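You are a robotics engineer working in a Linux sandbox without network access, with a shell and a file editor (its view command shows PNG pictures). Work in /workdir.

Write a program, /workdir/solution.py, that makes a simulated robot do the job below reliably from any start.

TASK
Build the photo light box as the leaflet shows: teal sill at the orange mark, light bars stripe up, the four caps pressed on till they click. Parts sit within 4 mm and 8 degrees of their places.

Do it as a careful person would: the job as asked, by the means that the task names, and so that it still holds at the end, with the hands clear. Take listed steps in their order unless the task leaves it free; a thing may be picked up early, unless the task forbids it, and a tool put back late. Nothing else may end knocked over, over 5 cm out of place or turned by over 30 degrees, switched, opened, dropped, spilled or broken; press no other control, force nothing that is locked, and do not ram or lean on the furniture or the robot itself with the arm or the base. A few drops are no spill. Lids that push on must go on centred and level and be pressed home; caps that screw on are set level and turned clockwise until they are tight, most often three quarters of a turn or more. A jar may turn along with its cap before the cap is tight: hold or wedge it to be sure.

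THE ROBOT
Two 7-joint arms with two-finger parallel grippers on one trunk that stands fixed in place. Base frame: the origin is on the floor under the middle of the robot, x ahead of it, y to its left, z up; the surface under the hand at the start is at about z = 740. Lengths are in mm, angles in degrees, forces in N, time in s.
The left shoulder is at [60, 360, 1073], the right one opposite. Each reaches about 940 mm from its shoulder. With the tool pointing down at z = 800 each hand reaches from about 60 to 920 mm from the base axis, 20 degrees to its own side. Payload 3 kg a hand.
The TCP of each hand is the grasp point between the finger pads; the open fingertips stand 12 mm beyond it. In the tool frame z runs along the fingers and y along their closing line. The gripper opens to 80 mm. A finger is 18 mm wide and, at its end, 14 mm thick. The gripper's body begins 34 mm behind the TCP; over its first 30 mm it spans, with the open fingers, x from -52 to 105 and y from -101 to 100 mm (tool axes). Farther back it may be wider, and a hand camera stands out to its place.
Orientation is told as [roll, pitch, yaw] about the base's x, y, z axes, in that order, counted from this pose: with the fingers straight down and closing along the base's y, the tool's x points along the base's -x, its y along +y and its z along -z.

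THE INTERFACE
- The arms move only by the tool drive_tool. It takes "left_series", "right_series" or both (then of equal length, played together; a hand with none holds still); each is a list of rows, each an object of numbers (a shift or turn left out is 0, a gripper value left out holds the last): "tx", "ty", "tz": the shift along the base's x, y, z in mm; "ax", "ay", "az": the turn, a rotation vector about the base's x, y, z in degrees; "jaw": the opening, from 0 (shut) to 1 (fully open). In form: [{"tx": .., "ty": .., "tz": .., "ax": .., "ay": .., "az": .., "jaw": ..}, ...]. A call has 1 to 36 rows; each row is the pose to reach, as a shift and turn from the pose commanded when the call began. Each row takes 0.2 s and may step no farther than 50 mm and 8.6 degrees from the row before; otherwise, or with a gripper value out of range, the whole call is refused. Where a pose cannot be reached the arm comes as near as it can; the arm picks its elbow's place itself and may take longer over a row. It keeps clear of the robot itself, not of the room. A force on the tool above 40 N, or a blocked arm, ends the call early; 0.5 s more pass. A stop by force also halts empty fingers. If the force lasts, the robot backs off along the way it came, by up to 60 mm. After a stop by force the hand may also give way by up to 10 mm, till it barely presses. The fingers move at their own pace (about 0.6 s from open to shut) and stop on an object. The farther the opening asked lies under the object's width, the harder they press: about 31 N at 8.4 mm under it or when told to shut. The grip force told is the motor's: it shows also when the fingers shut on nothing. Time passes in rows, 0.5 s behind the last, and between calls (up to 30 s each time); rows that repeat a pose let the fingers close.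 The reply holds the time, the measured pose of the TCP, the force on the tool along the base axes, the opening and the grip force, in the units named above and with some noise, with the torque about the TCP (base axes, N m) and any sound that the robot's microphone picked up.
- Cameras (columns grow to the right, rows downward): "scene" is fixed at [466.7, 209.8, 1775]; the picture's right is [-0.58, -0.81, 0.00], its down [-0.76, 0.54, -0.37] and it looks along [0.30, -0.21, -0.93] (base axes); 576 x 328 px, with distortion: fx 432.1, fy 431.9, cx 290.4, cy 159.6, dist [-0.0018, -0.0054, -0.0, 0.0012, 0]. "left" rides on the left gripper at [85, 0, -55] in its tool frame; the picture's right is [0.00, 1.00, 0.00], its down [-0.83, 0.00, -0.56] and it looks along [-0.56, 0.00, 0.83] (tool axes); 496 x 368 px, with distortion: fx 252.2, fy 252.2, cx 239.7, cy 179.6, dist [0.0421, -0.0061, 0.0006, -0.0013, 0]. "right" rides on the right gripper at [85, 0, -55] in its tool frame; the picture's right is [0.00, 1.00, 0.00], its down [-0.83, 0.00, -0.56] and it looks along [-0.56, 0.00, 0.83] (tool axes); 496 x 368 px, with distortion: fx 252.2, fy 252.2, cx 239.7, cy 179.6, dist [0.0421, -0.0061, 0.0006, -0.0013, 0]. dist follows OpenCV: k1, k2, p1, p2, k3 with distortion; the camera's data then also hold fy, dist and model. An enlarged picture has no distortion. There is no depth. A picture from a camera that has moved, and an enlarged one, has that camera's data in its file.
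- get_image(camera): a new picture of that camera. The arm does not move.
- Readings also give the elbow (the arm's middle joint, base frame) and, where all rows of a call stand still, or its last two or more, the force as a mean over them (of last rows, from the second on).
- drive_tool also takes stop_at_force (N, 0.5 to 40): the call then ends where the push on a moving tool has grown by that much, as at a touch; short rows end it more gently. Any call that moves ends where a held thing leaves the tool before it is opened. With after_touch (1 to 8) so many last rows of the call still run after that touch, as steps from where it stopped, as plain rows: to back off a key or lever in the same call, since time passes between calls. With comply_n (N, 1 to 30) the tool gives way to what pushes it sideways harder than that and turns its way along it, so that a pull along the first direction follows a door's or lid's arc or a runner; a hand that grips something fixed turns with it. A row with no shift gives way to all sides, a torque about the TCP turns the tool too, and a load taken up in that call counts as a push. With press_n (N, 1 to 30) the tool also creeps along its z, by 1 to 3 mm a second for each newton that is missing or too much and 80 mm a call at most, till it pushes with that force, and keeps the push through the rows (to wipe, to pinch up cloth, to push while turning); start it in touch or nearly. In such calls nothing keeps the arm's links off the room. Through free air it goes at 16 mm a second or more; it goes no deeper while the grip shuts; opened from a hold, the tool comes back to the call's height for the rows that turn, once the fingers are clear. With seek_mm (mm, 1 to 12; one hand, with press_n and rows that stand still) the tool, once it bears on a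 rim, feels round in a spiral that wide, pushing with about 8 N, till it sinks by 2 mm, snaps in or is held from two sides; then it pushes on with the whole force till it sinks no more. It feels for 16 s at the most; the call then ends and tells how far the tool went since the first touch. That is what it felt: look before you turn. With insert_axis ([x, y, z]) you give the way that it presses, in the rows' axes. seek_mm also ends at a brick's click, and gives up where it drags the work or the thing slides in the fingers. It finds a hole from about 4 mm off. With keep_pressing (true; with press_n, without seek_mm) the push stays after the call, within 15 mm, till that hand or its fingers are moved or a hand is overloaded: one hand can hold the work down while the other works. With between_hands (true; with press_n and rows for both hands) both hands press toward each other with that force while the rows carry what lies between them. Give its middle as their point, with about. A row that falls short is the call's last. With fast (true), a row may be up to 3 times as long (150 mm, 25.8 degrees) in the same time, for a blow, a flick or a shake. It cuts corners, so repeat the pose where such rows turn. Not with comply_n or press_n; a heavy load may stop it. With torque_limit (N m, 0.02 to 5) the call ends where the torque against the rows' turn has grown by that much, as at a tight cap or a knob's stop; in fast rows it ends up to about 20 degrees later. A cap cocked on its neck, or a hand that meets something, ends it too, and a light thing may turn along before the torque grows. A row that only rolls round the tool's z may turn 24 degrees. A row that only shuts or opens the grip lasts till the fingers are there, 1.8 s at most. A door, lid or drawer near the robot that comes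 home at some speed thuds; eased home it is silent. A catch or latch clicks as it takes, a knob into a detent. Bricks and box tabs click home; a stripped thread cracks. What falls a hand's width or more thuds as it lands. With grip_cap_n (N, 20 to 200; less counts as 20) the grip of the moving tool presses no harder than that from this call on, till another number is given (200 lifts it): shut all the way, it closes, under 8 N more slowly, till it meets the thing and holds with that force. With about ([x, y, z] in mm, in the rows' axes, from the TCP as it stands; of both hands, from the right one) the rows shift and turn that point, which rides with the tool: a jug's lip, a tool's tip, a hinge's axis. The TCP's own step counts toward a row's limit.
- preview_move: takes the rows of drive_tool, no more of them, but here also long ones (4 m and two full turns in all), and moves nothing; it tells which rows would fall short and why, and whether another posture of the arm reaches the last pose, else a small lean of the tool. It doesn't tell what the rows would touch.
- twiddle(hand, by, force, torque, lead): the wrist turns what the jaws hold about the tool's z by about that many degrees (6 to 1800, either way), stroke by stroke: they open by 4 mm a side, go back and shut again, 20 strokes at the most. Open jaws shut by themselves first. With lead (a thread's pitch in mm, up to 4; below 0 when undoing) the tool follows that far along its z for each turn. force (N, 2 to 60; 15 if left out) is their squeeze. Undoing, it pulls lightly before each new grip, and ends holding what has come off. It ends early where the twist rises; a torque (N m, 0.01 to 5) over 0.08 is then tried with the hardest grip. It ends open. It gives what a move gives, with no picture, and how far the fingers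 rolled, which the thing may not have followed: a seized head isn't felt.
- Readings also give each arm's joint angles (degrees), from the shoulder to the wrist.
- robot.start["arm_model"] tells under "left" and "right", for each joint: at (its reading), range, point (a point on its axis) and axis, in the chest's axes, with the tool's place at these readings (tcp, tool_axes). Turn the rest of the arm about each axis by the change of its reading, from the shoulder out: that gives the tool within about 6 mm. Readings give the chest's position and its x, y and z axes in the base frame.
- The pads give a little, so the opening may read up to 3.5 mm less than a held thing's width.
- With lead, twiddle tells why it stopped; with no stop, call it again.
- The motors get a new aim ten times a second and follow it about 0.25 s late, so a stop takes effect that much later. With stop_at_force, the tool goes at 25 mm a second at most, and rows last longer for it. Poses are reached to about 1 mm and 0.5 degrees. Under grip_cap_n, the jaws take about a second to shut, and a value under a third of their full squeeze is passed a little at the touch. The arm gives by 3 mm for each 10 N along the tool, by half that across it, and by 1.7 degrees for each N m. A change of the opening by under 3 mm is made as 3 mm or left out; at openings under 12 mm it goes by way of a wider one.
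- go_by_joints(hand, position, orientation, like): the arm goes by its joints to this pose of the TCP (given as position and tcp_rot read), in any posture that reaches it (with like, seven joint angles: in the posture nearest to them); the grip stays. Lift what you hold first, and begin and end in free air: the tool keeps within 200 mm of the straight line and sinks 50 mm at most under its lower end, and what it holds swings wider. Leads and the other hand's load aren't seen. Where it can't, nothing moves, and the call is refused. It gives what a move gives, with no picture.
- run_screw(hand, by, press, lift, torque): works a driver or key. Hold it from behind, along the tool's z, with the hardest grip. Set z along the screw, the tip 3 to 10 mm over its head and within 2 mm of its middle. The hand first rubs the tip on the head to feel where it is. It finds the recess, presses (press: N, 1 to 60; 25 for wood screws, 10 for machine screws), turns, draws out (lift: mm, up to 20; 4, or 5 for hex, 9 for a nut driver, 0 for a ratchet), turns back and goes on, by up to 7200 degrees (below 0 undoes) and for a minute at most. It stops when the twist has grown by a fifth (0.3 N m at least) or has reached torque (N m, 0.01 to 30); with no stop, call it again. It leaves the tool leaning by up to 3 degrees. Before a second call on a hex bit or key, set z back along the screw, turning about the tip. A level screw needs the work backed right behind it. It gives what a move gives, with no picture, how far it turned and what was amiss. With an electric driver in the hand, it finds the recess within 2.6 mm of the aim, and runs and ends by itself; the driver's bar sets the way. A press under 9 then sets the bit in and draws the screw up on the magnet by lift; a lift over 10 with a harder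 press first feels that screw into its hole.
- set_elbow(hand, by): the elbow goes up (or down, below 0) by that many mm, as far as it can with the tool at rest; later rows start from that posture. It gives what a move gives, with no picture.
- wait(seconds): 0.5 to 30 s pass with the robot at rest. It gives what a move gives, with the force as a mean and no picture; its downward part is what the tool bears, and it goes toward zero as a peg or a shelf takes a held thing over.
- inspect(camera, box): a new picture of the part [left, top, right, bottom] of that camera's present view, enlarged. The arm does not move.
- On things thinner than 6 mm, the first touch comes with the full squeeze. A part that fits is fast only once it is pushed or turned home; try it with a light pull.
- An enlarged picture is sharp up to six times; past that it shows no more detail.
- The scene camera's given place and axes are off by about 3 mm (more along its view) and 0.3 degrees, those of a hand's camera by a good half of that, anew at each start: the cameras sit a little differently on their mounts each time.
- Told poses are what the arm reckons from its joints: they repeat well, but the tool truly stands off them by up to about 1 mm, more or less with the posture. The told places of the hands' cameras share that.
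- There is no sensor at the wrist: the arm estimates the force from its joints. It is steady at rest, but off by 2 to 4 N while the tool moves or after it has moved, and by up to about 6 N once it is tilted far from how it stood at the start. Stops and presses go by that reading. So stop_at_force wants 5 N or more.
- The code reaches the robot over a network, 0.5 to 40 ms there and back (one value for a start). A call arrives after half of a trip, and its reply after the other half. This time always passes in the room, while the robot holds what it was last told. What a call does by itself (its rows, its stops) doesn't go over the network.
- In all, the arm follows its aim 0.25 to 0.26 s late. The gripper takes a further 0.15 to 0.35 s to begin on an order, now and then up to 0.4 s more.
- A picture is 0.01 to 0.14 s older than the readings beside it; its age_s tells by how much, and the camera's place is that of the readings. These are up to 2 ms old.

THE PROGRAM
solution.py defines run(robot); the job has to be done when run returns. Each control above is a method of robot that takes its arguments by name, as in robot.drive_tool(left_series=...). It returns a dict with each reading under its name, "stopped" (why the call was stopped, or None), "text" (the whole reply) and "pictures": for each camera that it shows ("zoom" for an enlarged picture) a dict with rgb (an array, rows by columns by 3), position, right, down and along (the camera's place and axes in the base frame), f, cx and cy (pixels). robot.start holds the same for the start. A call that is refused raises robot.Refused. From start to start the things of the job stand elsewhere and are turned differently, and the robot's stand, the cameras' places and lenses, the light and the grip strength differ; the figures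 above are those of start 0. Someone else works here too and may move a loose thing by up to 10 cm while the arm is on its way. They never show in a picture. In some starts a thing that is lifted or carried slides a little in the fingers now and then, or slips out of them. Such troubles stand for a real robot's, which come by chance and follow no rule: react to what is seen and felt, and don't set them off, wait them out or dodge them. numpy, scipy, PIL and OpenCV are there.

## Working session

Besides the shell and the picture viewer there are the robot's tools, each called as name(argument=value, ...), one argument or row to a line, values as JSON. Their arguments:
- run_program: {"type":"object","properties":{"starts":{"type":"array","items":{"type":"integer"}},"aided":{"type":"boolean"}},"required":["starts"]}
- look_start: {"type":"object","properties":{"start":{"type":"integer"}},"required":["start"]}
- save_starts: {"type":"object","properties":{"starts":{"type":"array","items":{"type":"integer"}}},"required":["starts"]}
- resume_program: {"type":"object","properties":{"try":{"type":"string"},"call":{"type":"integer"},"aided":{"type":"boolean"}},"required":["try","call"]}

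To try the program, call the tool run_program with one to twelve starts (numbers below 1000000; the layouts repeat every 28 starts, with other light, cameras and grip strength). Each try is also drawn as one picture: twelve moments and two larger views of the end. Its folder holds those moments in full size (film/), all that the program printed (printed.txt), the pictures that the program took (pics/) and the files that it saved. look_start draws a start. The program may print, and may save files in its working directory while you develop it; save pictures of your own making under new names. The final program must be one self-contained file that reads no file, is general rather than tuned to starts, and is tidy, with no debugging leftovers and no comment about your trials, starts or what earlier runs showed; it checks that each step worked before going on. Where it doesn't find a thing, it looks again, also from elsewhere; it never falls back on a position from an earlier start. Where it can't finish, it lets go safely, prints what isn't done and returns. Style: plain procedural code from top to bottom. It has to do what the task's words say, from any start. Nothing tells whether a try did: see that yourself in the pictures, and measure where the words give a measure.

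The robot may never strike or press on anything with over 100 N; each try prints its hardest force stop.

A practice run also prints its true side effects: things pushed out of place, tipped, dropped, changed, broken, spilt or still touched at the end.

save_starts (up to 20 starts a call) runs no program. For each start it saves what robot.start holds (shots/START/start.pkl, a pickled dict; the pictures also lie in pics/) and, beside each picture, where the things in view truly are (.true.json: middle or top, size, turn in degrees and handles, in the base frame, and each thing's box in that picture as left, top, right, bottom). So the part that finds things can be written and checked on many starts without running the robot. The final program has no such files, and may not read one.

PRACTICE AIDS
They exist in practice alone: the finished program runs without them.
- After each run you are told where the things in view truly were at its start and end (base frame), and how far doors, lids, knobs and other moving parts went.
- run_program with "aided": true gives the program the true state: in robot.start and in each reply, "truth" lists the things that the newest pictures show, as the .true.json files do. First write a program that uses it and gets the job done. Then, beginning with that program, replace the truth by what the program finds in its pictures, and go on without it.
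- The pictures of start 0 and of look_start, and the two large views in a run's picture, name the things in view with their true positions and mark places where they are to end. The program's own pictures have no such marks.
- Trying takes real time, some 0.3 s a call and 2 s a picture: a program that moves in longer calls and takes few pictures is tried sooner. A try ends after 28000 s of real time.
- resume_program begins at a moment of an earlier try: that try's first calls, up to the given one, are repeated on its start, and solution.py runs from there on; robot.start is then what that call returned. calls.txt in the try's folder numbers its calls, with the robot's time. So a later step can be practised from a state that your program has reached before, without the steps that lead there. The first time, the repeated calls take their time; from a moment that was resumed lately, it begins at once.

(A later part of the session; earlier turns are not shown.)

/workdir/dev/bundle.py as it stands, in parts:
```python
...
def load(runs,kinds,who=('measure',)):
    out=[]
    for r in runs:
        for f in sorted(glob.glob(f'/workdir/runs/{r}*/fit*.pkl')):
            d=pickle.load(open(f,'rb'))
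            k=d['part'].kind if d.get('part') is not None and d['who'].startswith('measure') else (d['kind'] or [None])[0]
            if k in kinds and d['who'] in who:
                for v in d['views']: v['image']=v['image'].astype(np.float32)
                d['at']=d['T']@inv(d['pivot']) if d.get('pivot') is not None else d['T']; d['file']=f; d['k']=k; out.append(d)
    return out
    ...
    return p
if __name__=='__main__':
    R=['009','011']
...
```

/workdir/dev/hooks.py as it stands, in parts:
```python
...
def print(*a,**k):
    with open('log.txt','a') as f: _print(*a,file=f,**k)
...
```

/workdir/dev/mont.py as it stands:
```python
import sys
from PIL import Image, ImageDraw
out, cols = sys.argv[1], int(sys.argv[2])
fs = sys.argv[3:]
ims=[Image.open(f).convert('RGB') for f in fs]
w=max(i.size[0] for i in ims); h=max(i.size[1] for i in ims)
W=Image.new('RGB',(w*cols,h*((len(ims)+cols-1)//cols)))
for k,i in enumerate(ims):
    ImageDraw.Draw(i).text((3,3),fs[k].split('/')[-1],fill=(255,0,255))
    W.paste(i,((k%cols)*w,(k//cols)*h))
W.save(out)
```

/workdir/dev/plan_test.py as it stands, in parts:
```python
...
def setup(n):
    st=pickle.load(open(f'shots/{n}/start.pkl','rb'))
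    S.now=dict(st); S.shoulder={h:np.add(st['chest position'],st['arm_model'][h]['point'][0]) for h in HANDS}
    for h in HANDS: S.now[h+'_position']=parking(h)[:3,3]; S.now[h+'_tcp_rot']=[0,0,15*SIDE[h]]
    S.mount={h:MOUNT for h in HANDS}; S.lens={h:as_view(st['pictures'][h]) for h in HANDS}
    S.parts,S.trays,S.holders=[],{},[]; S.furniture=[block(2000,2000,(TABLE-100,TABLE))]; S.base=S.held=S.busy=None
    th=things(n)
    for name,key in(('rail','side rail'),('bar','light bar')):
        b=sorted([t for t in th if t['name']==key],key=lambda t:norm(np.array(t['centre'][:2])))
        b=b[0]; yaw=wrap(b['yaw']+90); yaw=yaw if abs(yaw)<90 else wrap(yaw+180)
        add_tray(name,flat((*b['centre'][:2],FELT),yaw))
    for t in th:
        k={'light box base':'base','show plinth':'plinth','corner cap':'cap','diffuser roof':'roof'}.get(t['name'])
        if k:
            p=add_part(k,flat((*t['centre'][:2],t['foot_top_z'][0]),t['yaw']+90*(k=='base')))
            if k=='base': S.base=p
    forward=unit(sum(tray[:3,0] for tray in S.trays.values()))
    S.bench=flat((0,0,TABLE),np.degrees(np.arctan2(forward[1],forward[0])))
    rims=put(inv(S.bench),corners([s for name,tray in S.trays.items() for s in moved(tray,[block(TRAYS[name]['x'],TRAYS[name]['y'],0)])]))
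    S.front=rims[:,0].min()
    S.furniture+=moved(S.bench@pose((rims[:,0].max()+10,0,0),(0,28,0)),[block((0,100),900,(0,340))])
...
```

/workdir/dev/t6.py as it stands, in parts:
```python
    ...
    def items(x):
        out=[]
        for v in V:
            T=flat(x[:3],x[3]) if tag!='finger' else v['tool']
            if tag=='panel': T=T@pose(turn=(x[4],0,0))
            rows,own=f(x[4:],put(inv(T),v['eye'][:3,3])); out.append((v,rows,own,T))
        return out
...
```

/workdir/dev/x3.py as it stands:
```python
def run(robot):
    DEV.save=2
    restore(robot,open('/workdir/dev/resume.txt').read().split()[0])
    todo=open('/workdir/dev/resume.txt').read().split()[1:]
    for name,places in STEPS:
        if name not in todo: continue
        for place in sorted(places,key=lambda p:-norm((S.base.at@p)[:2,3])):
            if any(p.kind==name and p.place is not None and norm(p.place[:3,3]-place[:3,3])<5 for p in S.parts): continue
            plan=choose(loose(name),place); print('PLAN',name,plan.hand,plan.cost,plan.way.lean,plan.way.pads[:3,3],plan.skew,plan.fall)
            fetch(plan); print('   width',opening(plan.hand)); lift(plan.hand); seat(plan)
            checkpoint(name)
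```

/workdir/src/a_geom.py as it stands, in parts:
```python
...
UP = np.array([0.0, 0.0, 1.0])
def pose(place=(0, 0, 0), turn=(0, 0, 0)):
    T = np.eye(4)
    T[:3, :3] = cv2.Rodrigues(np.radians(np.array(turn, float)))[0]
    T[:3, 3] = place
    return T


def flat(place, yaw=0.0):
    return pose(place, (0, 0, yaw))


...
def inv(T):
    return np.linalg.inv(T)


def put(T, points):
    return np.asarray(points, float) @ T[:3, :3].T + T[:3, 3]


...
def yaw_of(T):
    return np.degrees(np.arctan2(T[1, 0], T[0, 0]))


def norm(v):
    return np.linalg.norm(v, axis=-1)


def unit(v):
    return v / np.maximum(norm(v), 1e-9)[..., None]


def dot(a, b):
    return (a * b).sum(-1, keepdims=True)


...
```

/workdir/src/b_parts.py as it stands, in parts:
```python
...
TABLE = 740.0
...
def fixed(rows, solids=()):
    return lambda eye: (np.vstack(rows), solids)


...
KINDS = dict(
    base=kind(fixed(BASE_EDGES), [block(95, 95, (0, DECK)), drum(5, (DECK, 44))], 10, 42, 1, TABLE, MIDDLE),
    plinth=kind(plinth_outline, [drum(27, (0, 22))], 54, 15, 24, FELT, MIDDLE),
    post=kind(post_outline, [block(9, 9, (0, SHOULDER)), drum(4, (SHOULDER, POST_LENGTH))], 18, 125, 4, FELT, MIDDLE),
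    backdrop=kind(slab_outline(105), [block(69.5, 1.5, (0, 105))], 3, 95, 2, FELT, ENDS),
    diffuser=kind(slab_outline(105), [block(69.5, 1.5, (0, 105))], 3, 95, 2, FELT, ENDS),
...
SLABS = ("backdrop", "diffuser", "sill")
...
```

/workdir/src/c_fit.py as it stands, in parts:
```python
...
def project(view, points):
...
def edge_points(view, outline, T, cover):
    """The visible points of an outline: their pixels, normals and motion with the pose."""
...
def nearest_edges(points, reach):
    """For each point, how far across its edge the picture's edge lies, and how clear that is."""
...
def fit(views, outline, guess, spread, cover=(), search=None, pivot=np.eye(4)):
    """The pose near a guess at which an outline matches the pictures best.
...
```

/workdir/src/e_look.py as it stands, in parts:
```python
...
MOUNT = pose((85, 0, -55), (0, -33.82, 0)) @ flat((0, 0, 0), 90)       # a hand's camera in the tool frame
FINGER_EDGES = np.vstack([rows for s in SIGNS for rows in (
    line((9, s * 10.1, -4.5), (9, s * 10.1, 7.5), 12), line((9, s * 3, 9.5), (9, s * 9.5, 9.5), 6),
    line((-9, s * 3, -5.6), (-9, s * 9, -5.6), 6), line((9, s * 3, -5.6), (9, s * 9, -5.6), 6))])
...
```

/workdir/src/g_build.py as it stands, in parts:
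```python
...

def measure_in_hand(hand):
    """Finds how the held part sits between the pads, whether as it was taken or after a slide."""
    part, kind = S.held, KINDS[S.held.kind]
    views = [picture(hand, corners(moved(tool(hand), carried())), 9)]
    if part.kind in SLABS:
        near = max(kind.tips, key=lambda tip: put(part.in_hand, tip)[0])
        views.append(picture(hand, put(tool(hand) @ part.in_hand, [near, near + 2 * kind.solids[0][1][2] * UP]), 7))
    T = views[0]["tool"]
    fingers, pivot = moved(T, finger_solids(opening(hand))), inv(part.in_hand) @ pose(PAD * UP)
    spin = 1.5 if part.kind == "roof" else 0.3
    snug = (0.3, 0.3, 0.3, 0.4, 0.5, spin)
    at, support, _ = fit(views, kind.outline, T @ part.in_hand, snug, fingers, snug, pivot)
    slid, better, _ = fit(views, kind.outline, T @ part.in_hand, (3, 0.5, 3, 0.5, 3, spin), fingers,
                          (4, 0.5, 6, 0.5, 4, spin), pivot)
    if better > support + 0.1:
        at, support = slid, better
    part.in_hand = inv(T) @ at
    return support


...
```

```bash
cd /workdir && python3 dev/mont.py /tmp/m.jpg 2 runs/013_start0/fit11[0145].jpg runs/013_start0/fit118.jpg runs/013_start0/fit119.jpg; grep -o "^[0-9]* fit[0-9]* \|diffuser panel [^;]*" runs/013_start0/truth.txt | paste - - - | tail -22; sed -n '/^23[0-9]/,/^25[0-2]/p' runs/013_start0/joints.txt | head -14
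```

```text
228 fit108 	diffuser panel [825.0, 293.0, 800.0] -92.0 3	diffuser panel [770.0, 295.0, 800.0] -92.0 3
231 fit109 	diffuser panel [825.0, 293.0, 800.0] -92.0 3	diffuser panel [770.0, 295.0, 800.0] -92.0 3
234 fit110 	diffuser panel [825.0, 293.0, 800.0] -92.0 4	diffuser panel [769.0, 295.0, 831.0] -92.0 3
235 fit110 	diffuser panel [825.0, 293.0, 800.0] -92.0 4	diffuser panel [769.0, 295.0, 831.0] -92.0 3
238 fit112 	diffuser panel [825.0, 293.0, 800.0] -92.0 4	diffuser panel [648.0, 27.0, 991.0] -7.0 1
239 fit113 	diffuser panel [825.0, 293.0, 800.0] -92.0 4	diffuser panel [648.0, 27.0, 991.0] -7.0 1
241 fit114 	diffuser panel [825.0, 293.0, 800.0] -92.0 4	diffuser panel [680.0, 55.0, 967.0] -8.0 1
242 fit114 	diffuser panel [825.0, 293.0, 800.0] -92.0 4	diffuser panel [680.0, 55.0, 967.0] -8.0 1
250 fit116 	diffuser panel [825.0, 293.0, 800.0] -92.0 4	diffuser panel [681.0, 55.0, 926.0] -8.0 2
254 fit116 	diffuser panel [825.0, 293.0, 800.0] -92.0 4	diffuser panel [650.0, 26.0, 970.0] -7.0 3
255 fit117 	diffuser panel [825.0, 293.0, 800.0] -92.0 4	diffuser panel [650.0, 26.0, 970.0] -7.0 3
257 fit118 	diffuser panel [825.0, 293.0, 800.0] -92.0 4	diffuser panel [681.0, 55.0, 971.0] -7.0 3
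258 fit118 	diffuser panel [825.0, 293.0, 800.0] -92.0 4	diffuser panel [681.0, 55.0, 971.0] -7.0 3
267 fit120 	diffuser panel [825.0, 293.0, 800.0] -92.0 4	diffuser panel [708.0, 50.0, 914.0] -8.0 43
271 fit120 	diffuser panel [825.0, 293.0, 800.0] -92.0 4	diffuser panel [675.0, 23.0, 983.0] -7.0 40
272 fit121 	diffuser panel [825.0, 293.0, 800.0] -92.0 4	diffuser panel [675.0, 23.0, 983.0] -7.0 40
274 fit122 	diffuser panel [825.0, 293.0, 800.0] -92.0 4	diffuser panel [706.0, 53.0, 983.0] -8.0 40
275 fit122 	diffuser panel [825.0, 293.0, 800.0] -92.0 4	diffuser panel [706.0, 53.0, 983.0] -8.0 40
284 fit124 	diffuser panel [825.0, 293.0, 800.0] -92.0 4	diffuser panel [706.0, 53.0, 928.0] -8.0 44
286 fit124 	diffuser panel [825.0, 293.0, 800.0] -92.0 4	diffuser panel [706.0, 53.0, 980.0] -8.0 43
287 fit124 	diffuser panel [825.0, 293.0, 800.0] -92.0 4	diffuser panel [706.0, 53.0, 980.0] -8.0 43
288 fit124 	diffuser panel [825.0, 293.0, 800.0] -92.0 4	diffuser panel [706.0, 53.0, 980.0] -8.0 43
230 drive_tool [766.7, 296.0, 846.9] [-9.0, 44.0, 17.0, 90.0, -16.4, 45.7, -77.1] [0.4, -2.0, 1.7]
232 drive_tool [766.9, 296.3, 847.1] [-9.2, 43.9, 17.1, 90.4, -16.4, 45.0, -77.3] [1.0, 0.1, 1.6]
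233 drive_tool [765.7, 296.1, 877.6] [-9.7, 40.8, 17.9, 90.8, -15.5, 47.7, -77.7] [0.2, 1.2, -1.5]
236 drive_tool [646.2, 28.1, 1037.4] [16.7, 23.8, 15.3, 92.0, -6.8, 64.2, 26.3] [0.7, 0.5, 2.1]
237 wait 
240 drive_tool [678.4, 56.3, 1013.5] [14.7, 27.8, 14.0, 89.3, -7.3, 63.0, 22.5] [-0.1, -0.4, 0.9]
243 drive_tool [677.7, 56.7, 1013.1] [14.8, 26.5, 13.7, 91.8, -7.9, 59.8, 23.4] [0.4, -0.2, 1.4]
244 drive_tool [677.3, 57.1, 985.0] [15.0, 28.0, 13.4, 93.7, -8.4, 56.5, 23.7] [0.5, -1.2, 3.4]
245 drive_tool [677.8, 56.6, 984.6] [15.0, 28.3, 13.4, 93.3, -8.4, 56.8, 23.7] [-0.6, -0.7, 1.5]
246 drive_tool [678.4, 56.9, 985.5] [14.9, 28.5, 13.4, 92.8, -8.2, 57.3, 23.5] [-2.0, 0.4, 1.0]
247 drive_tool [678.6, 56.6, 985.5] [15.0, 28.5, 13.4, 92.7, -8.3, 57.4, 23.6] [-2.4, 0.6, 1.2]
248 drive_tool [678.7, 56.2, 972.5] [15.1, 29.4, 13.3, 93.3, -8.7, 56.0, 23.4] [-4.4, -0.8, 2.1]
249 drive_tool [678.6, 56.1, 972.3] [15.2, 29.3, 13.2, 93.5, -8.7, 55.7, 23.4] [-4.4, -0.2, 2.0]
251 drive_tool [679.7, 56.9, 1016.1] [15.1, 26.7, 13.5, 91.0, -8.0, 60.5, 22.8] [1.2, -1.3, -1.1]
```

View /tmp/m.jpg

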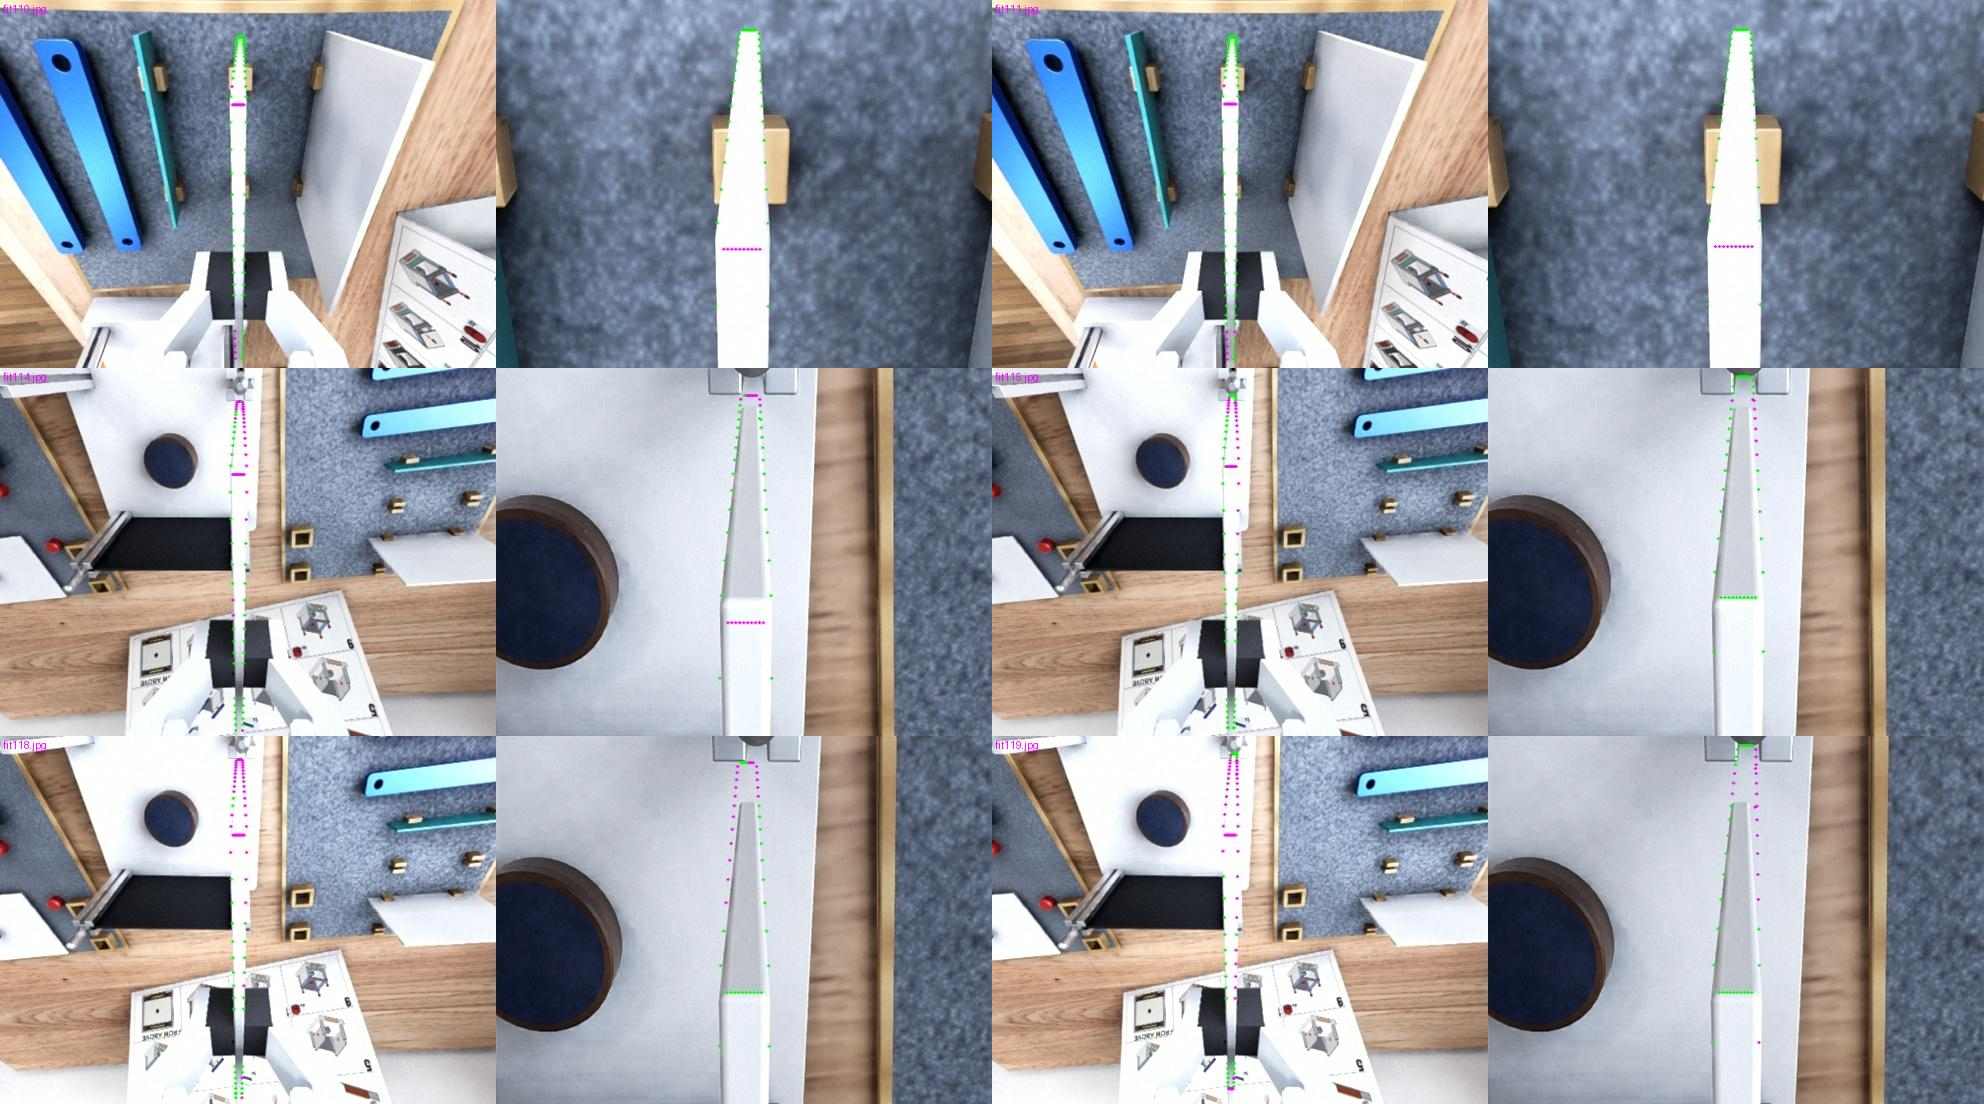

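```bash
cd /workdir && cat > dev/errs.py <<'E'
import sys,glob,pickle,re,ast,numpy as np
sys.path.insert(0,'/workdir')
exec(''.join(open(f).read() for f in sorted(glob.glob('/workdir/src/*.py'))))
np.set_printoptions(precision=1,suppress=True,linewidth=200)
NAME=dict(base='light box base',plinth='show plinth',post='grooved post',backdrop='backdrop panel',diffuser='diffuser panel',sill='front sill',rail='side rail',bar='light bar',cap='corner cap',roof='diffuser roof')
CZ=dict(base=22,plinth=11,post=79.5,backdrop=52.5,diffuser=52.5,sill=14,rail=4,bar=5,cap=7,roof=13)
def truths(run):
    out={}
    for l in open(run+'/truth.txt'):
        m=re.match(r'(\d+) fit(\d+) \S+ held (\w+): (.*)',l)
        th=[]
        for t in m[4].split('; '):
            q=re.match(r'(.*) (\[.*\]) (\S+) (\S+)',t)
            if q: th.append((q[1],np.array(ast.literal_eval(q[2])),float(q[3]),float(q[4])))
        out[int(m[2])]=th
    return out
if __name__=='__main__':
  kinds=sys.argv[1].split(',')
  for run in sys.argv[2:]:
    tr=truths(run); last=None
    for f in sorted(glob.glob(run+'/fit*.pkl')):
        n=int(f[-7:-4]); d=pickle.load(open(f,'rb'))
        last=tr.get(n,last)
        if not d['kind'] or d['who'] not in('measure','measure_in_hand'): continue
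        k=d['kind'][0]
        if k not in kinds: continue
        c=put(d['T'],CZ[k]*UP)
        cand=[t for t in last if t[0]==NAME[k]]
        if not cand: continue
        t=min(cand,key=lambda t:norm(t[1]-c))
        if norm(t[1]-c)>20: continue
        T=d['views'][0]['tool']
        print(run[-8:],n,k,d['who'][7:] or '_',' err(tool)',(c-t[1])@T[:3,:3],' true in tool',put(inv(T),t[1]) if d['who']!='measure' else '', 'tilt',t[3],round(np.degrees(np.arccos(min(1,d['T'][2,2]))),1))
E
python3 dev/errs.py backdrop,diffuser,sill runs/013_start{0,2,3,9} | cut -c1-130
```

```text
3_start0 99 backdrop _  err(tool) [ 0.7 -1.  -1.5]  true in tool  tilt 3.0 3.2
3_start0 100 backdrop _  err(tool) [ 2.1 -0.8 -1.8]  true in tool  tilt 3.0 3.2
3_start0 101 backdrop _in_hand  err(tool) [ 1.2 -1.3 -0.7]  true in tool [-7.5  1.  48.5] tilt 11.0 10.8
3_start0 102 backdrop _in_hand  err(tool) [ 0.7 -1.3  2. ]  true in tool [-7.5  1.  48.5] tilt 11.0 10.9
3_start0 105 backdrop _in_hand  err(tool) [ 1.7 -0.5 -0.6]  true in tool [-7.9  0.4 48.5] tilt 1.0 0.5
3_start0 106 backdrop _in_hand  err(tool) [ 1.1 -0.6  1.7]  true in tool [-7.9  0.4 48.5] tilt 1.0 0.5
3_start0 107 backdrop _  err(tool) [ 1.6  0.4 -3.5]  true in tool  tilt 0.0 1.0
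3_start0 108 diffuser _  err(tool) [ 0.7 -0.9 -1.4]  true in tool  tilt 3.0 3.1
3_start0 109 diffuser _  err(tool) [ 1.2 -0.6 -1.4]  true in tool  tilt 3.0 3.2
3_start0 110 diffuser _in_hand  err(tool) [ 0.9 -0.9 -0.9]  true in tool [-0.4  0.9 46.7] tilt 3.0 3.2
3_start0 111 diffuser _in_hand  err(tool) [ 1.  -0.9 -1.3]  true in tool [-0.4  0.9 46.7] tilt 3.0 3.2
3_start0 114 diffuser _in_hand  err(tool) [ 2.3  0.7 -0.7]  true in tool [-0.9 -0.8 46.5] tilt 1.0 0.8
3_start0 115 diffuser _in_hand  err(tool) [3.9 0.8 3.1]  true in tool [-0.9 -0.8 46.5] tilt 1.0 1.7
3_start0 118 diffuser _in_hand  err(tool) [4.3 0.4 2.9]  true in tool [-0.4 -0.6 46.7] tilt 3.0 0.8
3_start0 119 diffuser _in_hand  err(tool) [5.2 1.  7.8]  true in tool [-0.4 -0.6 46.7] tilt 3.0 2.0
3_start2 111 backdrop _  err(tool) [ 1.8 -0.9 -2.6]  true in tool  tilt 3.0 3.6
3_start2 112 backdrop _  err(tool) [ 1.7 -0.3 -2.6]  true in tool  tilt 3.0 3.4
3_start2 113 backdrop _in_hand  err(tool) [ 1.9 -0.2 -2.7]  true in tool [12.5 -0.1 45.8] tilt 8.0 7.6
3_start2 114 backdrop _in_hand  err(tool) [ 0.5 -0.2  0.4]  true in tool [12.5 -0.1 45.8] tilt 8.0 7.6
3_start2 117 backdrop _in_hand  err(tool) [-0.1 -0.3  0.4]  true in tool [13.   0.2 45.6] tilt 0.0 0.1
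3_start2 118 backdrop _in_hand  err(tool) [ 0.2 -0.3  0.3]  true in tool [13.   0.2 45.6] tilt 0.0 0.1
3_start2 119 backdrop _  err(tool) [ 0.1 -0.6 -3.6]  true in tool  tilt 0.0 0.2
3_start2 120 diffuser _  err(tool) [ 0.8 -0.3 -1.9]  true in tool  tilt 3.0 3.4
3_start2 121 diffuser _  err(tool) [ 1.9 -0.2 -2.2]  true in tool  tilt 3.0 3.4
3_start2 122 diffuser _in_hand  err(tool) [ 0.7  0.3 -1.3]  true in tool [ 8.  -0.3 47.3] tilt 3.0 3.2
3_start2 123 diffuser _in_hand  err(tool) [0.7 0.2 0.4]  true in tool [ 8.  -0.3 47.3] tilt 3.0 3.2
3_start2 126 diffuser _in_hand  err(tool) [ 1.2 -0.7 -1.4]  true in tool [ 7.8  0.7 47.6] tilt 0.0 0.9
3_start2 127 diffuser _in_hand  err(tool) [ 1.1 -0.7 -0.9]  true in tool [ 7.8  0.7 47.6] tilt 0.0 0.8
3_start2 128 diffuser _  err(tool) [ 0.9 -0.  -2.8]  true in tool  tilt 0.0 0.1
3_start2 129 diffuser _  err(tool) [ 1.  -0.1 -1.8]  true in tool  tilt 3.0 3.4
3_start2 130 diffuser _  err(tool) [ 1.3 -0.  -1.8]  true in tool  tilt 3.0 3.4
3_start2 131 diffuser _in_hand  err(tool) [ 1.2  0.1 -1.9]  true in tool [-1.   0.  47.5] tilt 3.0 3.4
3_start2 132 diffuser _in_hand  err(tool) [ 1.8  0.1 -4.2]  true in tool [-1.   0.  47.5] tilt 3.0 3.4
3_start2 135 diffuser _in_hand  err(tool) [ 1.4 -0.5 -1.4]  true in tool [-0.9  0.6 47.2] tilt 0.0 0.9
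3_start2 136 diffuser _in_hand  err(tool) [ 2.8 -0.7  3. ]  true in tool [-0.9  0.6 47.2] tilt 0.0 1.3
3_start2 137 diffuser _  err(tool) [ 0.7  0.  -2. ]  true in tool  tilt 0.0 0.1
3_start2 138 sill _  err(tool) [ 0.3 -0.1 -1.3]  true in tool  tilt 0.0 0.6
3_start2 139 sill _  err(tool) [ 1.5  0.4 -1.1]  true in tool  tilt 0.0 0.2
3_start2 140 sill _in_hand  err(tool) [ 0.9 -0.6 -1.3]  true in tool [-31.1   0.5   9. ] tilt 1.0 0.5
3_start2 141 sill _in_hand  err(tool) [ 1.8 -0.6 -3.3]  true in tool [-31.1   0.5   9. ] tilt 1.0 1.1
3_start2 144 sill _in_hand  err(tool) [ 0.6 -0.1 -1.5]  true in tool [-30.9  -0.    9.1] tilt 1.0 0.7
3_start2 145 sill _in_hand  err(tool) [-0.5 -0.1  0.7]  true in tool [-30.9  -0.    9.1] tilt 1.0 0.2
3_start2 146 sill _  err(tool) [ 0.4 -0.3 -1.1]  true in tool  tilt 0.0 0.0
3_start3 93 backdrop _  err(tool) [ 0.7  0.4 -1.3]  true in tool  tilt 3.0 3.4
3_start3 94 backdrop _  err(tool) [ 1.6  0.1 -1.4]  true in tool  tilt 3.0 3.4
3_start3 95 backdrop _in_hand  err(tool) [ 0.8  0.1 -0.6]  true in tool [-6.3 -0.4 48.4] tilt 11.0 11.2
3_start3 96 backdrop _in_hand  err(tool) [ 0.9  0.1 -0.4]  true in tool [-6.3 -0.4 48.4] tilt 11.0 11.2
3_start3 99 backdrop _in_hand  err(tool) [-2.  -0.  -5.2]  true in tool [-3.2 -0.3 53.6] tilt 3.0 0.6
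3_start3 100 backdrop _in_hand  err(tool) [ 0.6  0.2 -0.1]  true in tool [-3.2 -0.3 53.6] tilt 3.0 2.8
3_start3 101 backdrop _  err(tool) [-0.3 -0.1 -2.9]  true in tool  tilt 0.0 0.1
3_start3 102 diffuser _  err(tool) [ 1.1 -1.7 -1.5]  true in tool  tilt 4.0 2.7
3_start3 103 diffuser _  err(tool) [ 1.2 -1.5 -1.5]  true in tool  tilt 4.0 2.7
3_start3 104 diffuser _in_hand  err(tool) [ 0.7 -0.  -0.9]  true in tool [-0.3  0.1 47. ] tilt 3.0 3.2
3_start3 105 diffuser _in_hand  err(tool) [ 0.5 -0.   0.1]  true in tool [-0.3  0.1 47. ] tilt 3.0 3.2
3_start3 108 diffuser _in_hand  err(tool) [ 1.5 -0.8 -1.4]  true in tool [-1.2  0.5 47.4] tilt 0.0 0.7
3_start3 109 diffuser _in_hand  err(tool) [ 3.2 -0.6  2.8]  true in tool [-1.2  0.5 47.4] tilt 0.0 2.0
3_start3 110 diffuser _  err(tool) [ 0.7 -3.1 -1.4]  true in tool  tilt 0.0 0.6
3_start3 111 diffuser _  err(tool) [ 0.9 -3.1 -1.5]  true in tool  tilt 5.0 1.4
3_start3 112 diffuser _  err(tool) [ 1.1 -3.3 -1.6]  true in tool  tilt 5.0 1.3
3_start3 113 diffuser _in_hand  err(tool) [ 1.2  0.2 -1.7]  true in tool [-0.9 -0.2 47.7] tilt 2.0 1.7
3_start3 114 diffuser _in_hand  err(tool) [ 1.   0.2 -0.7]  true in tool [-0.9 -0.2 47.7] tilt 2.0 1.7
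3_start3 117 diffuser _in_hand  err(tool) [ 1.9 -0.5 -1.2]  true in tool [-1.7  0.3 47.2] tilt 0.0 0.7
3_start3 118 diffuser _in_hand  err(tool) [ 3.9 -0.2  2.4]  true in tool [-1.7  0.3 47.2] tilt 0.0 1.8
3_start3 119 diffuser _  err(tool) [ 1.3 -0.5 -1.2]  true in tool  tilt 0.0 0.1
3_start3 120 sill _  err(tool) [ 0.8 -0.4 -0.7]  true in tool  tilt 0.0 0.3
3_start3 121 sill _  err(tool) [ 1.1 -0.5 -0.6]  true in tool  tilt 0.0 0.3
3_start3 122 sill _in_hand  err(tool) [ 0.8 -0.1 -0.2]  true in tool [-31.4  -0.    1.5] tilt 0.0 0.4
3_start3 123 sill _in_hand  err(tool) [ 0.2 -0.1  0.8]  true in tool [-31.4  -0.    1.5] tilt 0.0 0.8
3_start3 126 sill _in_hand  err(tool) [ 1.3 -0.2 -2.1]  true in tool [-32.   -0.1   4.5] tilt 3.0 2.0
3_start3 127 sill _in_hand  err(tool) [ 1.6 -0.2 -2. ]  true in tool [-32.   -0.1   4.5] tilt 3.0 3.2
3_start3 128 sill _  err(tool) [ 0.8  0.1 -0.1]  true in tool  tilt 0.0 0.0
3_start9 110 backdrop _  err(tool) [ 1.2 -0.8 -1. ]  true in tool  tilt 3.0 3.4
3_start9 111 backdrop _  err(tool) [ 1.6 -1.  -1.1]  true in tool  tilt 3.0 3.4
3_start9 112 backdrop _in_hand  err(tool) [ 1.  -0.   0.1]  true in tool [ 7.2  0.2 45.1] tilt 12.0 11.6
3_start9 113 backdrop _in_hand  err(tool) [ 1.2 -0.   0.2]  true in tool [ 7.2  0.2 45.1] tilt 12.0 11.6
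3_start9 116 backdrop _in_hand  err(tool) [ 1.5 -0.5  0.1]  true in tool [ 6.7  0.7 45. ] tilt 1.0 0.6
3_start9 117 backdrop _in_hand  err(tool) [ 1.5 -0.8  0.1]  true in tool [ 6.7  0.7 45. ] tilt 1.0 0.6
3_start9 118 backdrop _  err(tool) [ 0.8 -0.  -2.8]  true in tool  tilt 0.0 0.1
3_start9 119 diffuser _  err(tool) [ 1.1 -0.9 -0.9]  true in tool  tilt 4.0 3.4
3_start9 120 diffuser _  err(tool) [ 1.7 -0.7 -0.9]  true in tool  tilt 4.0 3.4
3_start9 121 diffuser _in_hand  err(tool) [ 0.9  0.3 -0.2]  true in tool [-15.8   0.   46.5] tilt 3.0 3.3
3_start9 122 diffuser _in_hand  err(tool) [ 0.9  0.3 -0.2]  true in tool [-15.8   0.   46.5] tilt 3.0 3.3
3_start9 125 diffuser _in_hand  err(tool) [ 1.5 -0.1 -0.6]  true in tool [-16.5  -0.2  46.8] tilt 0.0 0.6
3_start9 126 diffuser _in_hand  err(tool) [ 3.3 -0.   4.8]  true in tool [-16.5  -0.2  46.8] tilt 0.0 2.7
3_start9 127 diffuser _  err(tool) [ 1.   1.  -0.6]  true in tool  tilt 0.0 0.1
3_start9 128 diffuser _  err(tool) [ 1.2 -1.  -0.9]  true in tool  tilt 4.0 3.4
3_start9 129 diffuser _  err(tool) [ 1.6 -0.7 -1. ]  true in tool  tilt 4.0 3.4
3_start9 130 diffuser _in_hand  err(tool) [ 1.4 -0.3  0.1]  true in tool [-1.2  0.5 45.8] tilt 4.0 3.6
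3_start9 131 diffuser _in_hand  err(tool) [ 1.1 -0.3  1.3]  true in tool [-1.2  0.5 45.8] tilt 4.0 3.6
3_start9 134 diffuser _in_hand  err(tool) [ 1.7  0.3 -0.5]  true in tool [-1.6 -0.5 46.4] tilt 1.0 0.8
3_start9 135 diffuser _in_hand  err(tool) [2.3 0.5 9. ]  true in tool [-1.6 -0.5 46.4] tilt 1.0 2.4
3_start9 136 diffuser _  err(tool) [ 1.1 -0.2 -0.4]  true in tool  tilt 0.0 0.1
3_start9 137 sill _  err(tool) [ 1.1 -0.8 -0.3]  true in tool  tilt 0.0 0.1
3_start9 138 sill _  err(tool) [ 1.5 -0.5 -0.2]  true in tool  tilt 0.0 0.6
3_start9 139 sill _in_hand  err(tool) [ 1.2 -0.4 -0.7]  true in tool [-32.3   0.5   3.5] tilt 0.0 0.4
3_start9 140 sill _in_hand  err(tool) [ 1.  -0.4 -0.2]  true in tool [-32.3   0.5   3.5] tilt 0.0 0.8
3_start9 143 sill _in_hand  err(tool) [ 1.   0.3 -0.7]  true in tool [-32.   -0.2   3.4] tilt 0.0 0.6
3_start9 144 sill _in_hand  err(tool) [-1.2  0.3  2.9]  true in tool [-32.   -0.2   3.4] tilt 0.0 0.2
3_start9 145 sill _  err(tool) [-0.9  0.3  0.3]  true in tool  tilt 0.0 0.0
```

```bash
cd /workdir && for k in base plinth post rail bar cap roof; do python3 dev/errs.py $k runs/013_start{0,2,3,4,5,6,9} > /tmp/e_$k.txt; done; python3 - <<'E'
import re,numpy as np
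np.set_printoptions(precision=2,suppress=True)
for k in 'base plinth post rail bar cap roof'.split():
    R={}
    for l in open(f'/tmp/e_{k}.txt'):
        p=l.split(); e=np.array(re.search(r'\[(.*?)\]',l)[1].split(),float)
        R.setdefault(p[3],[]).append(e)
    for w,v in R.items(): v=np.array(v); print(k,w,len(v),'median',np.median(v,0),'sd',v.std(0),'max',np.abs(v).max(0))
E
grep -h in_hand /tmp/e_{plinth,post,rail,bar,cap,roof}.txt | grep start3 | awk 'NR%2==0' | cut -c1-130; grep -h CAL runs/013*/log.txt;  grep -h "^base" runs/013*/log.txt | awk 'NR%2'
```

```text
base _ 43 median [ 1.1  0.3 -0.9] sd [0.75 0.75 0.54] max [2.7 1.7 2.7]
plinth _ 21 median [ 1.2  0.4 -0.6] sd [0.31 0.54 0.43] max [1.8 1.4 1.2]
plinth _in_hand 28 median [ 1.2   0.1  -0.35] sd [0.32 0.63 0.6 ] max [1.7 1.4 1.3]
post _ 140 median [ 0.6  0.1 -1.2] sd [0.99 0.61 0.53] max [3.1 2.  2.2]
post _in_hand 98 median [ 0.95  0.1  -0.7 ] sd [0.82 0.54 0.82] max [2.6 1.3 6.2]
rail _ 18 median [ 1.25 -0.3  -0.7 ] sd [0.51 0.41 0.87] max [1.9 0.8 1.5]
rail _in_hand 24 median [ 1.2 -0.2  0.3] sd [0.23 0.29 0.57] max [1.7 0.5 1. ]
bar _ 18 median [ 0.65  0.35 -1.  ] sd [0.96 0.45 0.52] max [2.3 1.1 1.7]
bar _in_hand 24 median [ 0.55  0.2  -0.7 ] sd [0.54 0.4  0.29] max [1.7 0.8 1.2]
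cap _ 9 median [ 0.6  0.  -1. ] sd [0.5  0.54 0.54] max [2.  1.2 2.1]
cap _in_hand 12 median [ 0.7   0.15 -1.35] sd [0.73 0.49 1.06] max [3.1 1.1 4.3]
roof _ 3 median [ 1.   0.1 -0.3] sd [0.22 0.17 0.  ] max [1.1 0.4 0.3]
roof _in_hand 4 median [ 1.1   0.3  -0.45] sd [0.54 0.04 0.35] max [1.4 0.3 0.8]
3_start3 56 plinth _in_hand  err(tool) [ 1.2 -0.2 -1.2]  true in tool [-0.8  0.2  8.4] tilt 0.0 0.3
3_start3 59 plinth _in_hand  err(tool) [ 1.  -0.2 -1.2]  true in tool [-0.7  0.2  8.4] tilt 0.0 0.5
3_start3 64 post _in_hand  err(tool) [ 1.1  1.  -1.1]  true in tool [ 0.2 -1.2 49.8] tilt 0.0 0.5
3_start3 67 post _in_hand  err(tool) [ 1.3  1.  -0.4]  true in tool [-0.1 -1.4 49.2] tilt 0.0 0.3
3_start3 72 post _in_hand  err(tool) [ 0.9  0.9 -0.3]  true in tool [ 7.  -0.9 48.5] tilt 0.0 0.1
3_start3 75 post _in_hand  err(tool) [ 1.   0.6 -0.6]  true in tool [ 7.1 -0.6 48.7] tilt 0.0 0.3
3_start3 80 post _in_hand  err(tool) [ 0.4 -0.3 -1.2]  true in tool [ 7.7  0.3 49.6] tilt 0.0 0.3
3_start3 83 post _in_hand  err(tool) [ 0.7 -0.2 -1.1]  true in tool [ 8.5  0.3 54.5] tilt 0.0 0.3
3_start3 88 post _in_hand  err(tool) [ 0.3 -0.4 -0.9]  true in tool [22.4  0.6 44.4] tilt 0.0 0.5
3_start3 91 post _in_hand  err(tool) [ 0.1 -0.7 -0.1]  true in tool [22.2  0.9 43.8] tilt 0.0 0.6
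3_start3 132 rail _in_hand  err(tool) [ 1.2  0.1 -0.2]  true in tool [-0.7 -0.2  3.9] tilt 0.0 0.2
3_start3 136 rail _in_hand  err(tool) [ 1.5 -0.5  0.1]  true in tool [-1.   0.4  3.4] tilt 0.0 0.1
3_start3 141 rail _in_hand  err(tool) [0.9 0.4 0.3]  true in tool [-1.2 -0.5  4.5] tilt 0.0 0.3
3_start3 145 rail _in_hand  err(tool) [ 1.6 -0.1 -0.4]  true in tool [-1.8 -0.1  4.8] tilt 0.0 0.1
3_start3 150 bar _in_hand  err(tool) [ 1.3  0.5 -0.6]  true in tool [-1.5 -0.7  3.7] tilt 0.0 0.4
3_start3 154 bar _in_hand  err(tool) [ 0.2  0.2 -0.4]  true in tool [-0.4 -0.3  4.1] tilt 0.0 0.1
3_start3 159 bar _in_hand  err(tool) [ 1.6  0.1 -0.7]  true in tool [-1.8 -0.3  4.7] tilt 0.0 0.4
3_start3 163 bar _in_hand  err(tool) [ 0.5 -0.8 -0.7]  true in tool [-1.   0.6  5.2] tilt 0.0 0.3
3_start3 192 cap _in_hand  err(tool) [ 0.6 -0.1 -1.4]  true in tool [0.2 0.  7.7] tilt 0.0 0.4
3_start3 195 cap _in_hand  err(tool) [ 1.  -0.2 -1.6]  true in tool [0.  0.1 8.6] tilt 0.0 0.2
3_start3 200 roof _in_hand  err(tool) [ 0.8  0.2 -0.1]  true in tool [ 0.2 -0.4 10.9] tilt 0.0 0.5
3_start3 202 roof _in_hand  err(tool) [ 1.4  0.3 -0.8]  true in tool [-1.  -0.5 11.6] tilt 1.0 0.5
CAL [ 0.25  0.19  2.56 -0.28 -0.03 -0.07]
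CAL [-0.52  0.26 -3.15 -0.23  0.02 -0.13]
CAL [-1.32  0.7  -2.59 -0.43  0.12  0.09]
CAL [-0.32  0.7   1.7  -0.29  0.15 -0.05]
CAL [ 1.66 -1.48 -1.39 -0.39  0.13 -0.12]
CAL [-0.04 -0.31 -0.89 -0.31 -0.05 -0.03]
CAL [-0.8  -0.53 -1.81 -0.22 -0.11 -0.08]
CAL [-0.04 -0.4  -0.86 -0.31  0.09 -0.03]
CAL [-0.41 -0.66  2.41 -0.24  0.04 -0.24]
CAL [-1.2  -1.09 -2.16 -0.3  -0.03 -0.06]
CAL [-0.81 -0.76 -2.94 -0.5   0.01 -0.14]
CAL [-0.16 -1.11  1.67 -0.17  0.19 -0.11]
CAL [ 0.09  1.75 -4.27 -0.36  0.16 -0.09]
CAL [ 1.2  -1.46 -0.48 -0.24 -0.15  0.09]
CAL [-0.11 -1.3  -0.57 -0.31  0.08 -0.1 ]
base [708.98 -36.82 741.14] -7.721913671906399
base [745.03 -94.6  740.88] -2.7792728378548026
base [644.41 -84.51 741.68] -3.908314837150474
base [637.72 -63.68 740.83] -10.83687794185819
base [652.76 -60.67 740.57] -1.754654332239867
base [649.36 390.39 740.91] 49.64630189396584
base [699.34   2.87 740.93] 171.24047412005564
base [643.25 -75.99 740.44] 174.0295125894331
```

```bash
cd /workdir && cat > dev/bias.py <<'E'
import sys; sys.path.insert(0,'/workdir/dev')
from errs import *
np.set_printoptions(precision=2,suppress=True)
rows=[]
for run in sys.argv[1:]:
    tr=truths(run); last=None
    for f in sorted(glob.glob(run+'/fit*.pkl')):
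        n=int(f[-7:-4]); d=pickle.load(open(f,'rb')); last=tr.get(n,last)
        if not d['kind'] or d['who'] not in('measure','measure_in_hand'): continue
        k=d['kind'][0]
        if k in SLABS or k=='post': continue
        if d['who']=='measure_in_hand' and d['spread'][0]>1: continue
        if k=='base' and d['views'][0]['f']>700: continue
        top=dict(base=32,plinth=22,rail=8,bar=10,cap=10,roof=10)[k]
        c=put(d['T'],CZ[k]*UP)
        cand=[t for t in last if t[0]==NAME[k]]
        if not cand: continue
        t=min(cand,key=lambda t:norm(t[1]-c))
        if norm(t[1]-c)>4: continue
        T=d['views'][0]['tool']; p=put(inv(T),put(d['T'],top*UP)); e=(c-t[1])@T[:3,:3]
        rows.append((p,e,k,T))
cam=MOUNT[:3,3]
A=[];b=[]
for p,e,k,T in rows:
    r=p-cam; u=unit(r); a1=unit(np.cross((0,1,0),u)); a2=np.cross(u,a1)
    for a in(a1,a2):
        A.append(np.r_[a,np.cross(r,a)*np.pi/180,T[:3,:3]@a]); b.append(a@e)
A=np.array(A); b=np.array(b)
for cols in ([0,1,2,3,4,5],[0,1,2,3,4,5,6,7],[0,2,4]):
    x,*_=np.linalg.lstsq(A[:,cols],b,rcond=None); res=b-A[:,cols]@x
    print(len(rows),x,'sd',np.sqrt(np.diag(np.linalg.inv(A[:,cols].T@A[:,cols])))*res.std(),res.std(),b.std())
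for lo,hi in((0,115),(115,160),(160,400)):
    s=[(np.cross((0,1,0),unit(p-cam))@e,np.degrees(np.arctan2(*(p-cam)[[0,2]]))) for p,e,k,T in rows if lo<norm(p-cam)<hi]
    print(lo,hi,len(s),np.mean(s,0),np.std(s,0))
E
python3 dev/bias.py runs/013_start{0,2,3,4,5,6,9}; python3 dev/mont.py /tmp/m.jpg 1 runs/013_start0/fit0{40,44}.jpg $(for f in $(grep -l xxx /dev/null); do echo $f; done); grep calibrate runs/013_start0/log.txt | cut -c1-100
```

```text
134 [ 1.96  0.35 -0.4  -0.06 -0.37  0.19] sd [0.6  0.34 0.16 0.07 0.18 0.2 ] 0.5817097850467774 0.6049886301502013
134 [ 1.93 -0.19 -0.43  0.02 -0.39 -0.1  -0.18  0.44] sd [0.57 0.33 0.15 0.07 0.17 0.19 0.06 0.08] 0.5428960716707775 0.6049886301502013
134 [ 1.93 -0.4  -0.36] sd [0.61 0.16 0.19] 0.5886909306101966 0.6049886301502013
0 115 69 [  0.07 -57.33] [0.53 2.  ]
115 160 42 [  0.41 -33.84] [0.65 5.05]
160 400 23 [  0.28 -32.3 ] [0.66 9.32]
  fit15 calibrate sup 0.93 at [711.62 -36.66 741.92] d [6.05 0.17 1.1 ] [-0.1   0.25 -0.06]
  fit16 calibrate sup 0.93 at [709.72 -33.11 742.02] d [3.68 3.42 1.2 ] [-0.02  0.14 -0.06]
  fit17 calibrate sup 0.90 at [705.8  -34.38 741.88] d [-0.03  1.64  1.07] [-0.02  0.19 -0.06]
  fit18 calibrate sup 0.87 at [673.57 -16.66 997.74] d [ 1.77 -0.23 -1.55] [-0.07  0.23  0.06]
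  fit19 calibrate sup 0.91 at [708.81 -37.49 737.81] d [ 0.49 -1.46 -2.84] [-0.15  0.11 -0.  ]
  fit20 calibrate sup 0.90 at [708.36 -36.53 737.71] d [-0.08 -0.56 -2.94] [-0.22  0.25  0.04]
  fit21 calibrate sup 0.86 at [708.89 -36.29 737.71] d [ 0.41 -0.25 -2.94] [ 0.    0.03 -0.01]
  fit22 calibrate sup 0.81 at [677.86 -51.56 992.86] d [-1.35  0.37  3.14] [-0.1   0.18  0.06]
```

```bash
cd /workdir && python3 dev/mont.py /tmp/m.jpg 2 runs/013_start0/fit018.jpg runs/013_start3/fit018.jpg; grep calibrate runs/013_start3/log.txt | cut -c1-60; cat > dev/recal.py <<'E'
import sys; sys.path.insert(0,'/workdir/dev')
from errs import *
np.set_printoptions(precision=2,suppress=True)
def load(run):
    ds=[d for d in (pickle.load(open(f,'rb')) for f in sorted(glob.glob(run+'/fit0[0-3]*.pkl'))) if d['who']=='calibrate']
    for d in ds:
        for v in d['views']: v['image']=v['image'].astype(np.float32)
    return [ds[i:i+4] for i in range(0,len(ds),4)]
def solve(ds,dy,dx=0):
    looks=[(d['views'][0],KINDS['base'].outline,d['T'],d['cover']) for d in ds[:3]]
    rows=FINGER_EDGES+np.sign(FINGER_EDGES)*(0,40,0,0,0,0)
    looks+=[(v,fixed([rows]),ds[3]['T'],()) for v in ds[3]['views']]
    matches=[]
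    for index,(view,outline,at,hiding) in enumerate(looks):
        points=edge_points(view,outline,at,hiding); offset,clear=nearest_edges(points,0.4)
        r=points['rows'].copy()
        if index>2: r[:,1]+=np.sign(r[:,1])*dy; r[:,0]+=dx
        matches.append((view,r,points['pixels']+offset[:,None]*points['across'],points['across'],np.sqrt(clear)/max(points['scale']/4,1),index<3))
    def misfit(x):
        base = flat((*looks[2][2][:2, 3], TABLE), yaw_of(looks[2][2])) @ pose(x[6:9], x[9:12])
        errors = [x / np.r_[3, 3, 3, 0.3, 0.3, 0.3, 9, 9, 1.5, 0.2, 0.2, 3, np.full(9, 0.2)]]
        for index, (view, rows, pixels, across, weight, on_base) in enumerate(matches):
            at = pose(x[12 + 3 * index:15 + 3 * index]) @ base if on_base else view["tool"]
            seen = project(dict(view, eye=view["tool"] @ MOUNT @ pose(x[:3], x[3:6])), put(at, rows[:, :3]))
            error = dot(seen - pixels, across)[:, 0] * weight
            errors.append(error / np.sqrt(1 + np.abs(error)))
        return np.concatenate(errors), base
    r=least_squares(lambda x: misfit(x)[0], np.zeros(21)); return np.r_[r.x[:6],r.x[8:11],r.cost]
sets=[s for run in sys.argv[1:] for s in load(run)]
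for dy,dx in((0,0),(-0.4,0),(-0.8,0),(-1.2,0),(-0.8,-0.5),(-0.8,0.5)):
    X=np.array([solve(s,dy,dx) for s in sets]); print(dy,dx,X.mean(0),'\n    ',X.std(0))
E
python3 dev/recal.py runs/013_start*
```

```text
  fit15 calibrate sup 0.95 at [699.41 -92.42 738.93] d [-1.3
  fit16 calibrate sup 0.96 at [701.14 -91.96 738.8 ] d [ 0.3
  fit17 calibrate sup 0.91 at [701.   -89.9  738.76] d [-0.1
  fit18 calibrate sup 0.84 at [675.15 -69.48 992.01] d [-1.3
  fit19 calibrate sup 0.96 at [701.1  -89.21 739.42] d [ 0.9
  fit20 calibrate sup 0.96 at [700.91 -90.59 739.53] d [ 0.9
  fit21 calibrate sup 0.93 at [699.67 -90.34 739.46] d [-0.3
  fit22 calibrate sup 0.87 at [ 668.52 -103.82  993.81] d [-
0 0 [-0.17 -0.33 -0.81 -0.3   0.04 -0.07  0.59 -0.06  0.09 49.84] 
     [ 0.77  0.91  2.05  0.09  0.1   0.08  0.57  0.11  0.12 12.25]
-0.4 0 [-0.17  0.13 -0.28 -0.18  0.04 -0.07  0.12 -0.05  0.08 45.56] 
     [ 0.75  0.91  2.03  0.08  0.1   0.08  0.55  0.1   0.11 12.45]
-0.8 0 [-0.17  0.58  0.27 -0.06  0.04 -0.07 -0.38 -0.05  0.08 45.8 ] 
     [ 0.73  0.9   2.02  0.08  0.1   0.08  0.53  0.11  0.1  12.58]
-1.2 0 [-0.17  1.03  0.83  0.06  0.04 -0.08 -0.89 -0.05  0.07 49.97] 
     [ 0.71  0.9   2.    0.08  0.1   0.08  0.52  0.14  0.1  12.61]
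-0.8 -0.5 [-0.17  1.15  0.46  0.04  0.04 -0.07 -0.47 -0.05  0.07 46.3 ] 
     [ 0.73  0.9   2.01  0.08  0.1   0.08  0.52  0.13  0.1  12.54]
-0.8 0.5 [-0.16  0.01  0.08 -0.16  0.04 -0.07 -0.29 -0.05  0.08 47.09] 
     [ 0.73  0.9   2.02  0.08  0.1   0.08  0.54  0.1   0.1  12.61]
```

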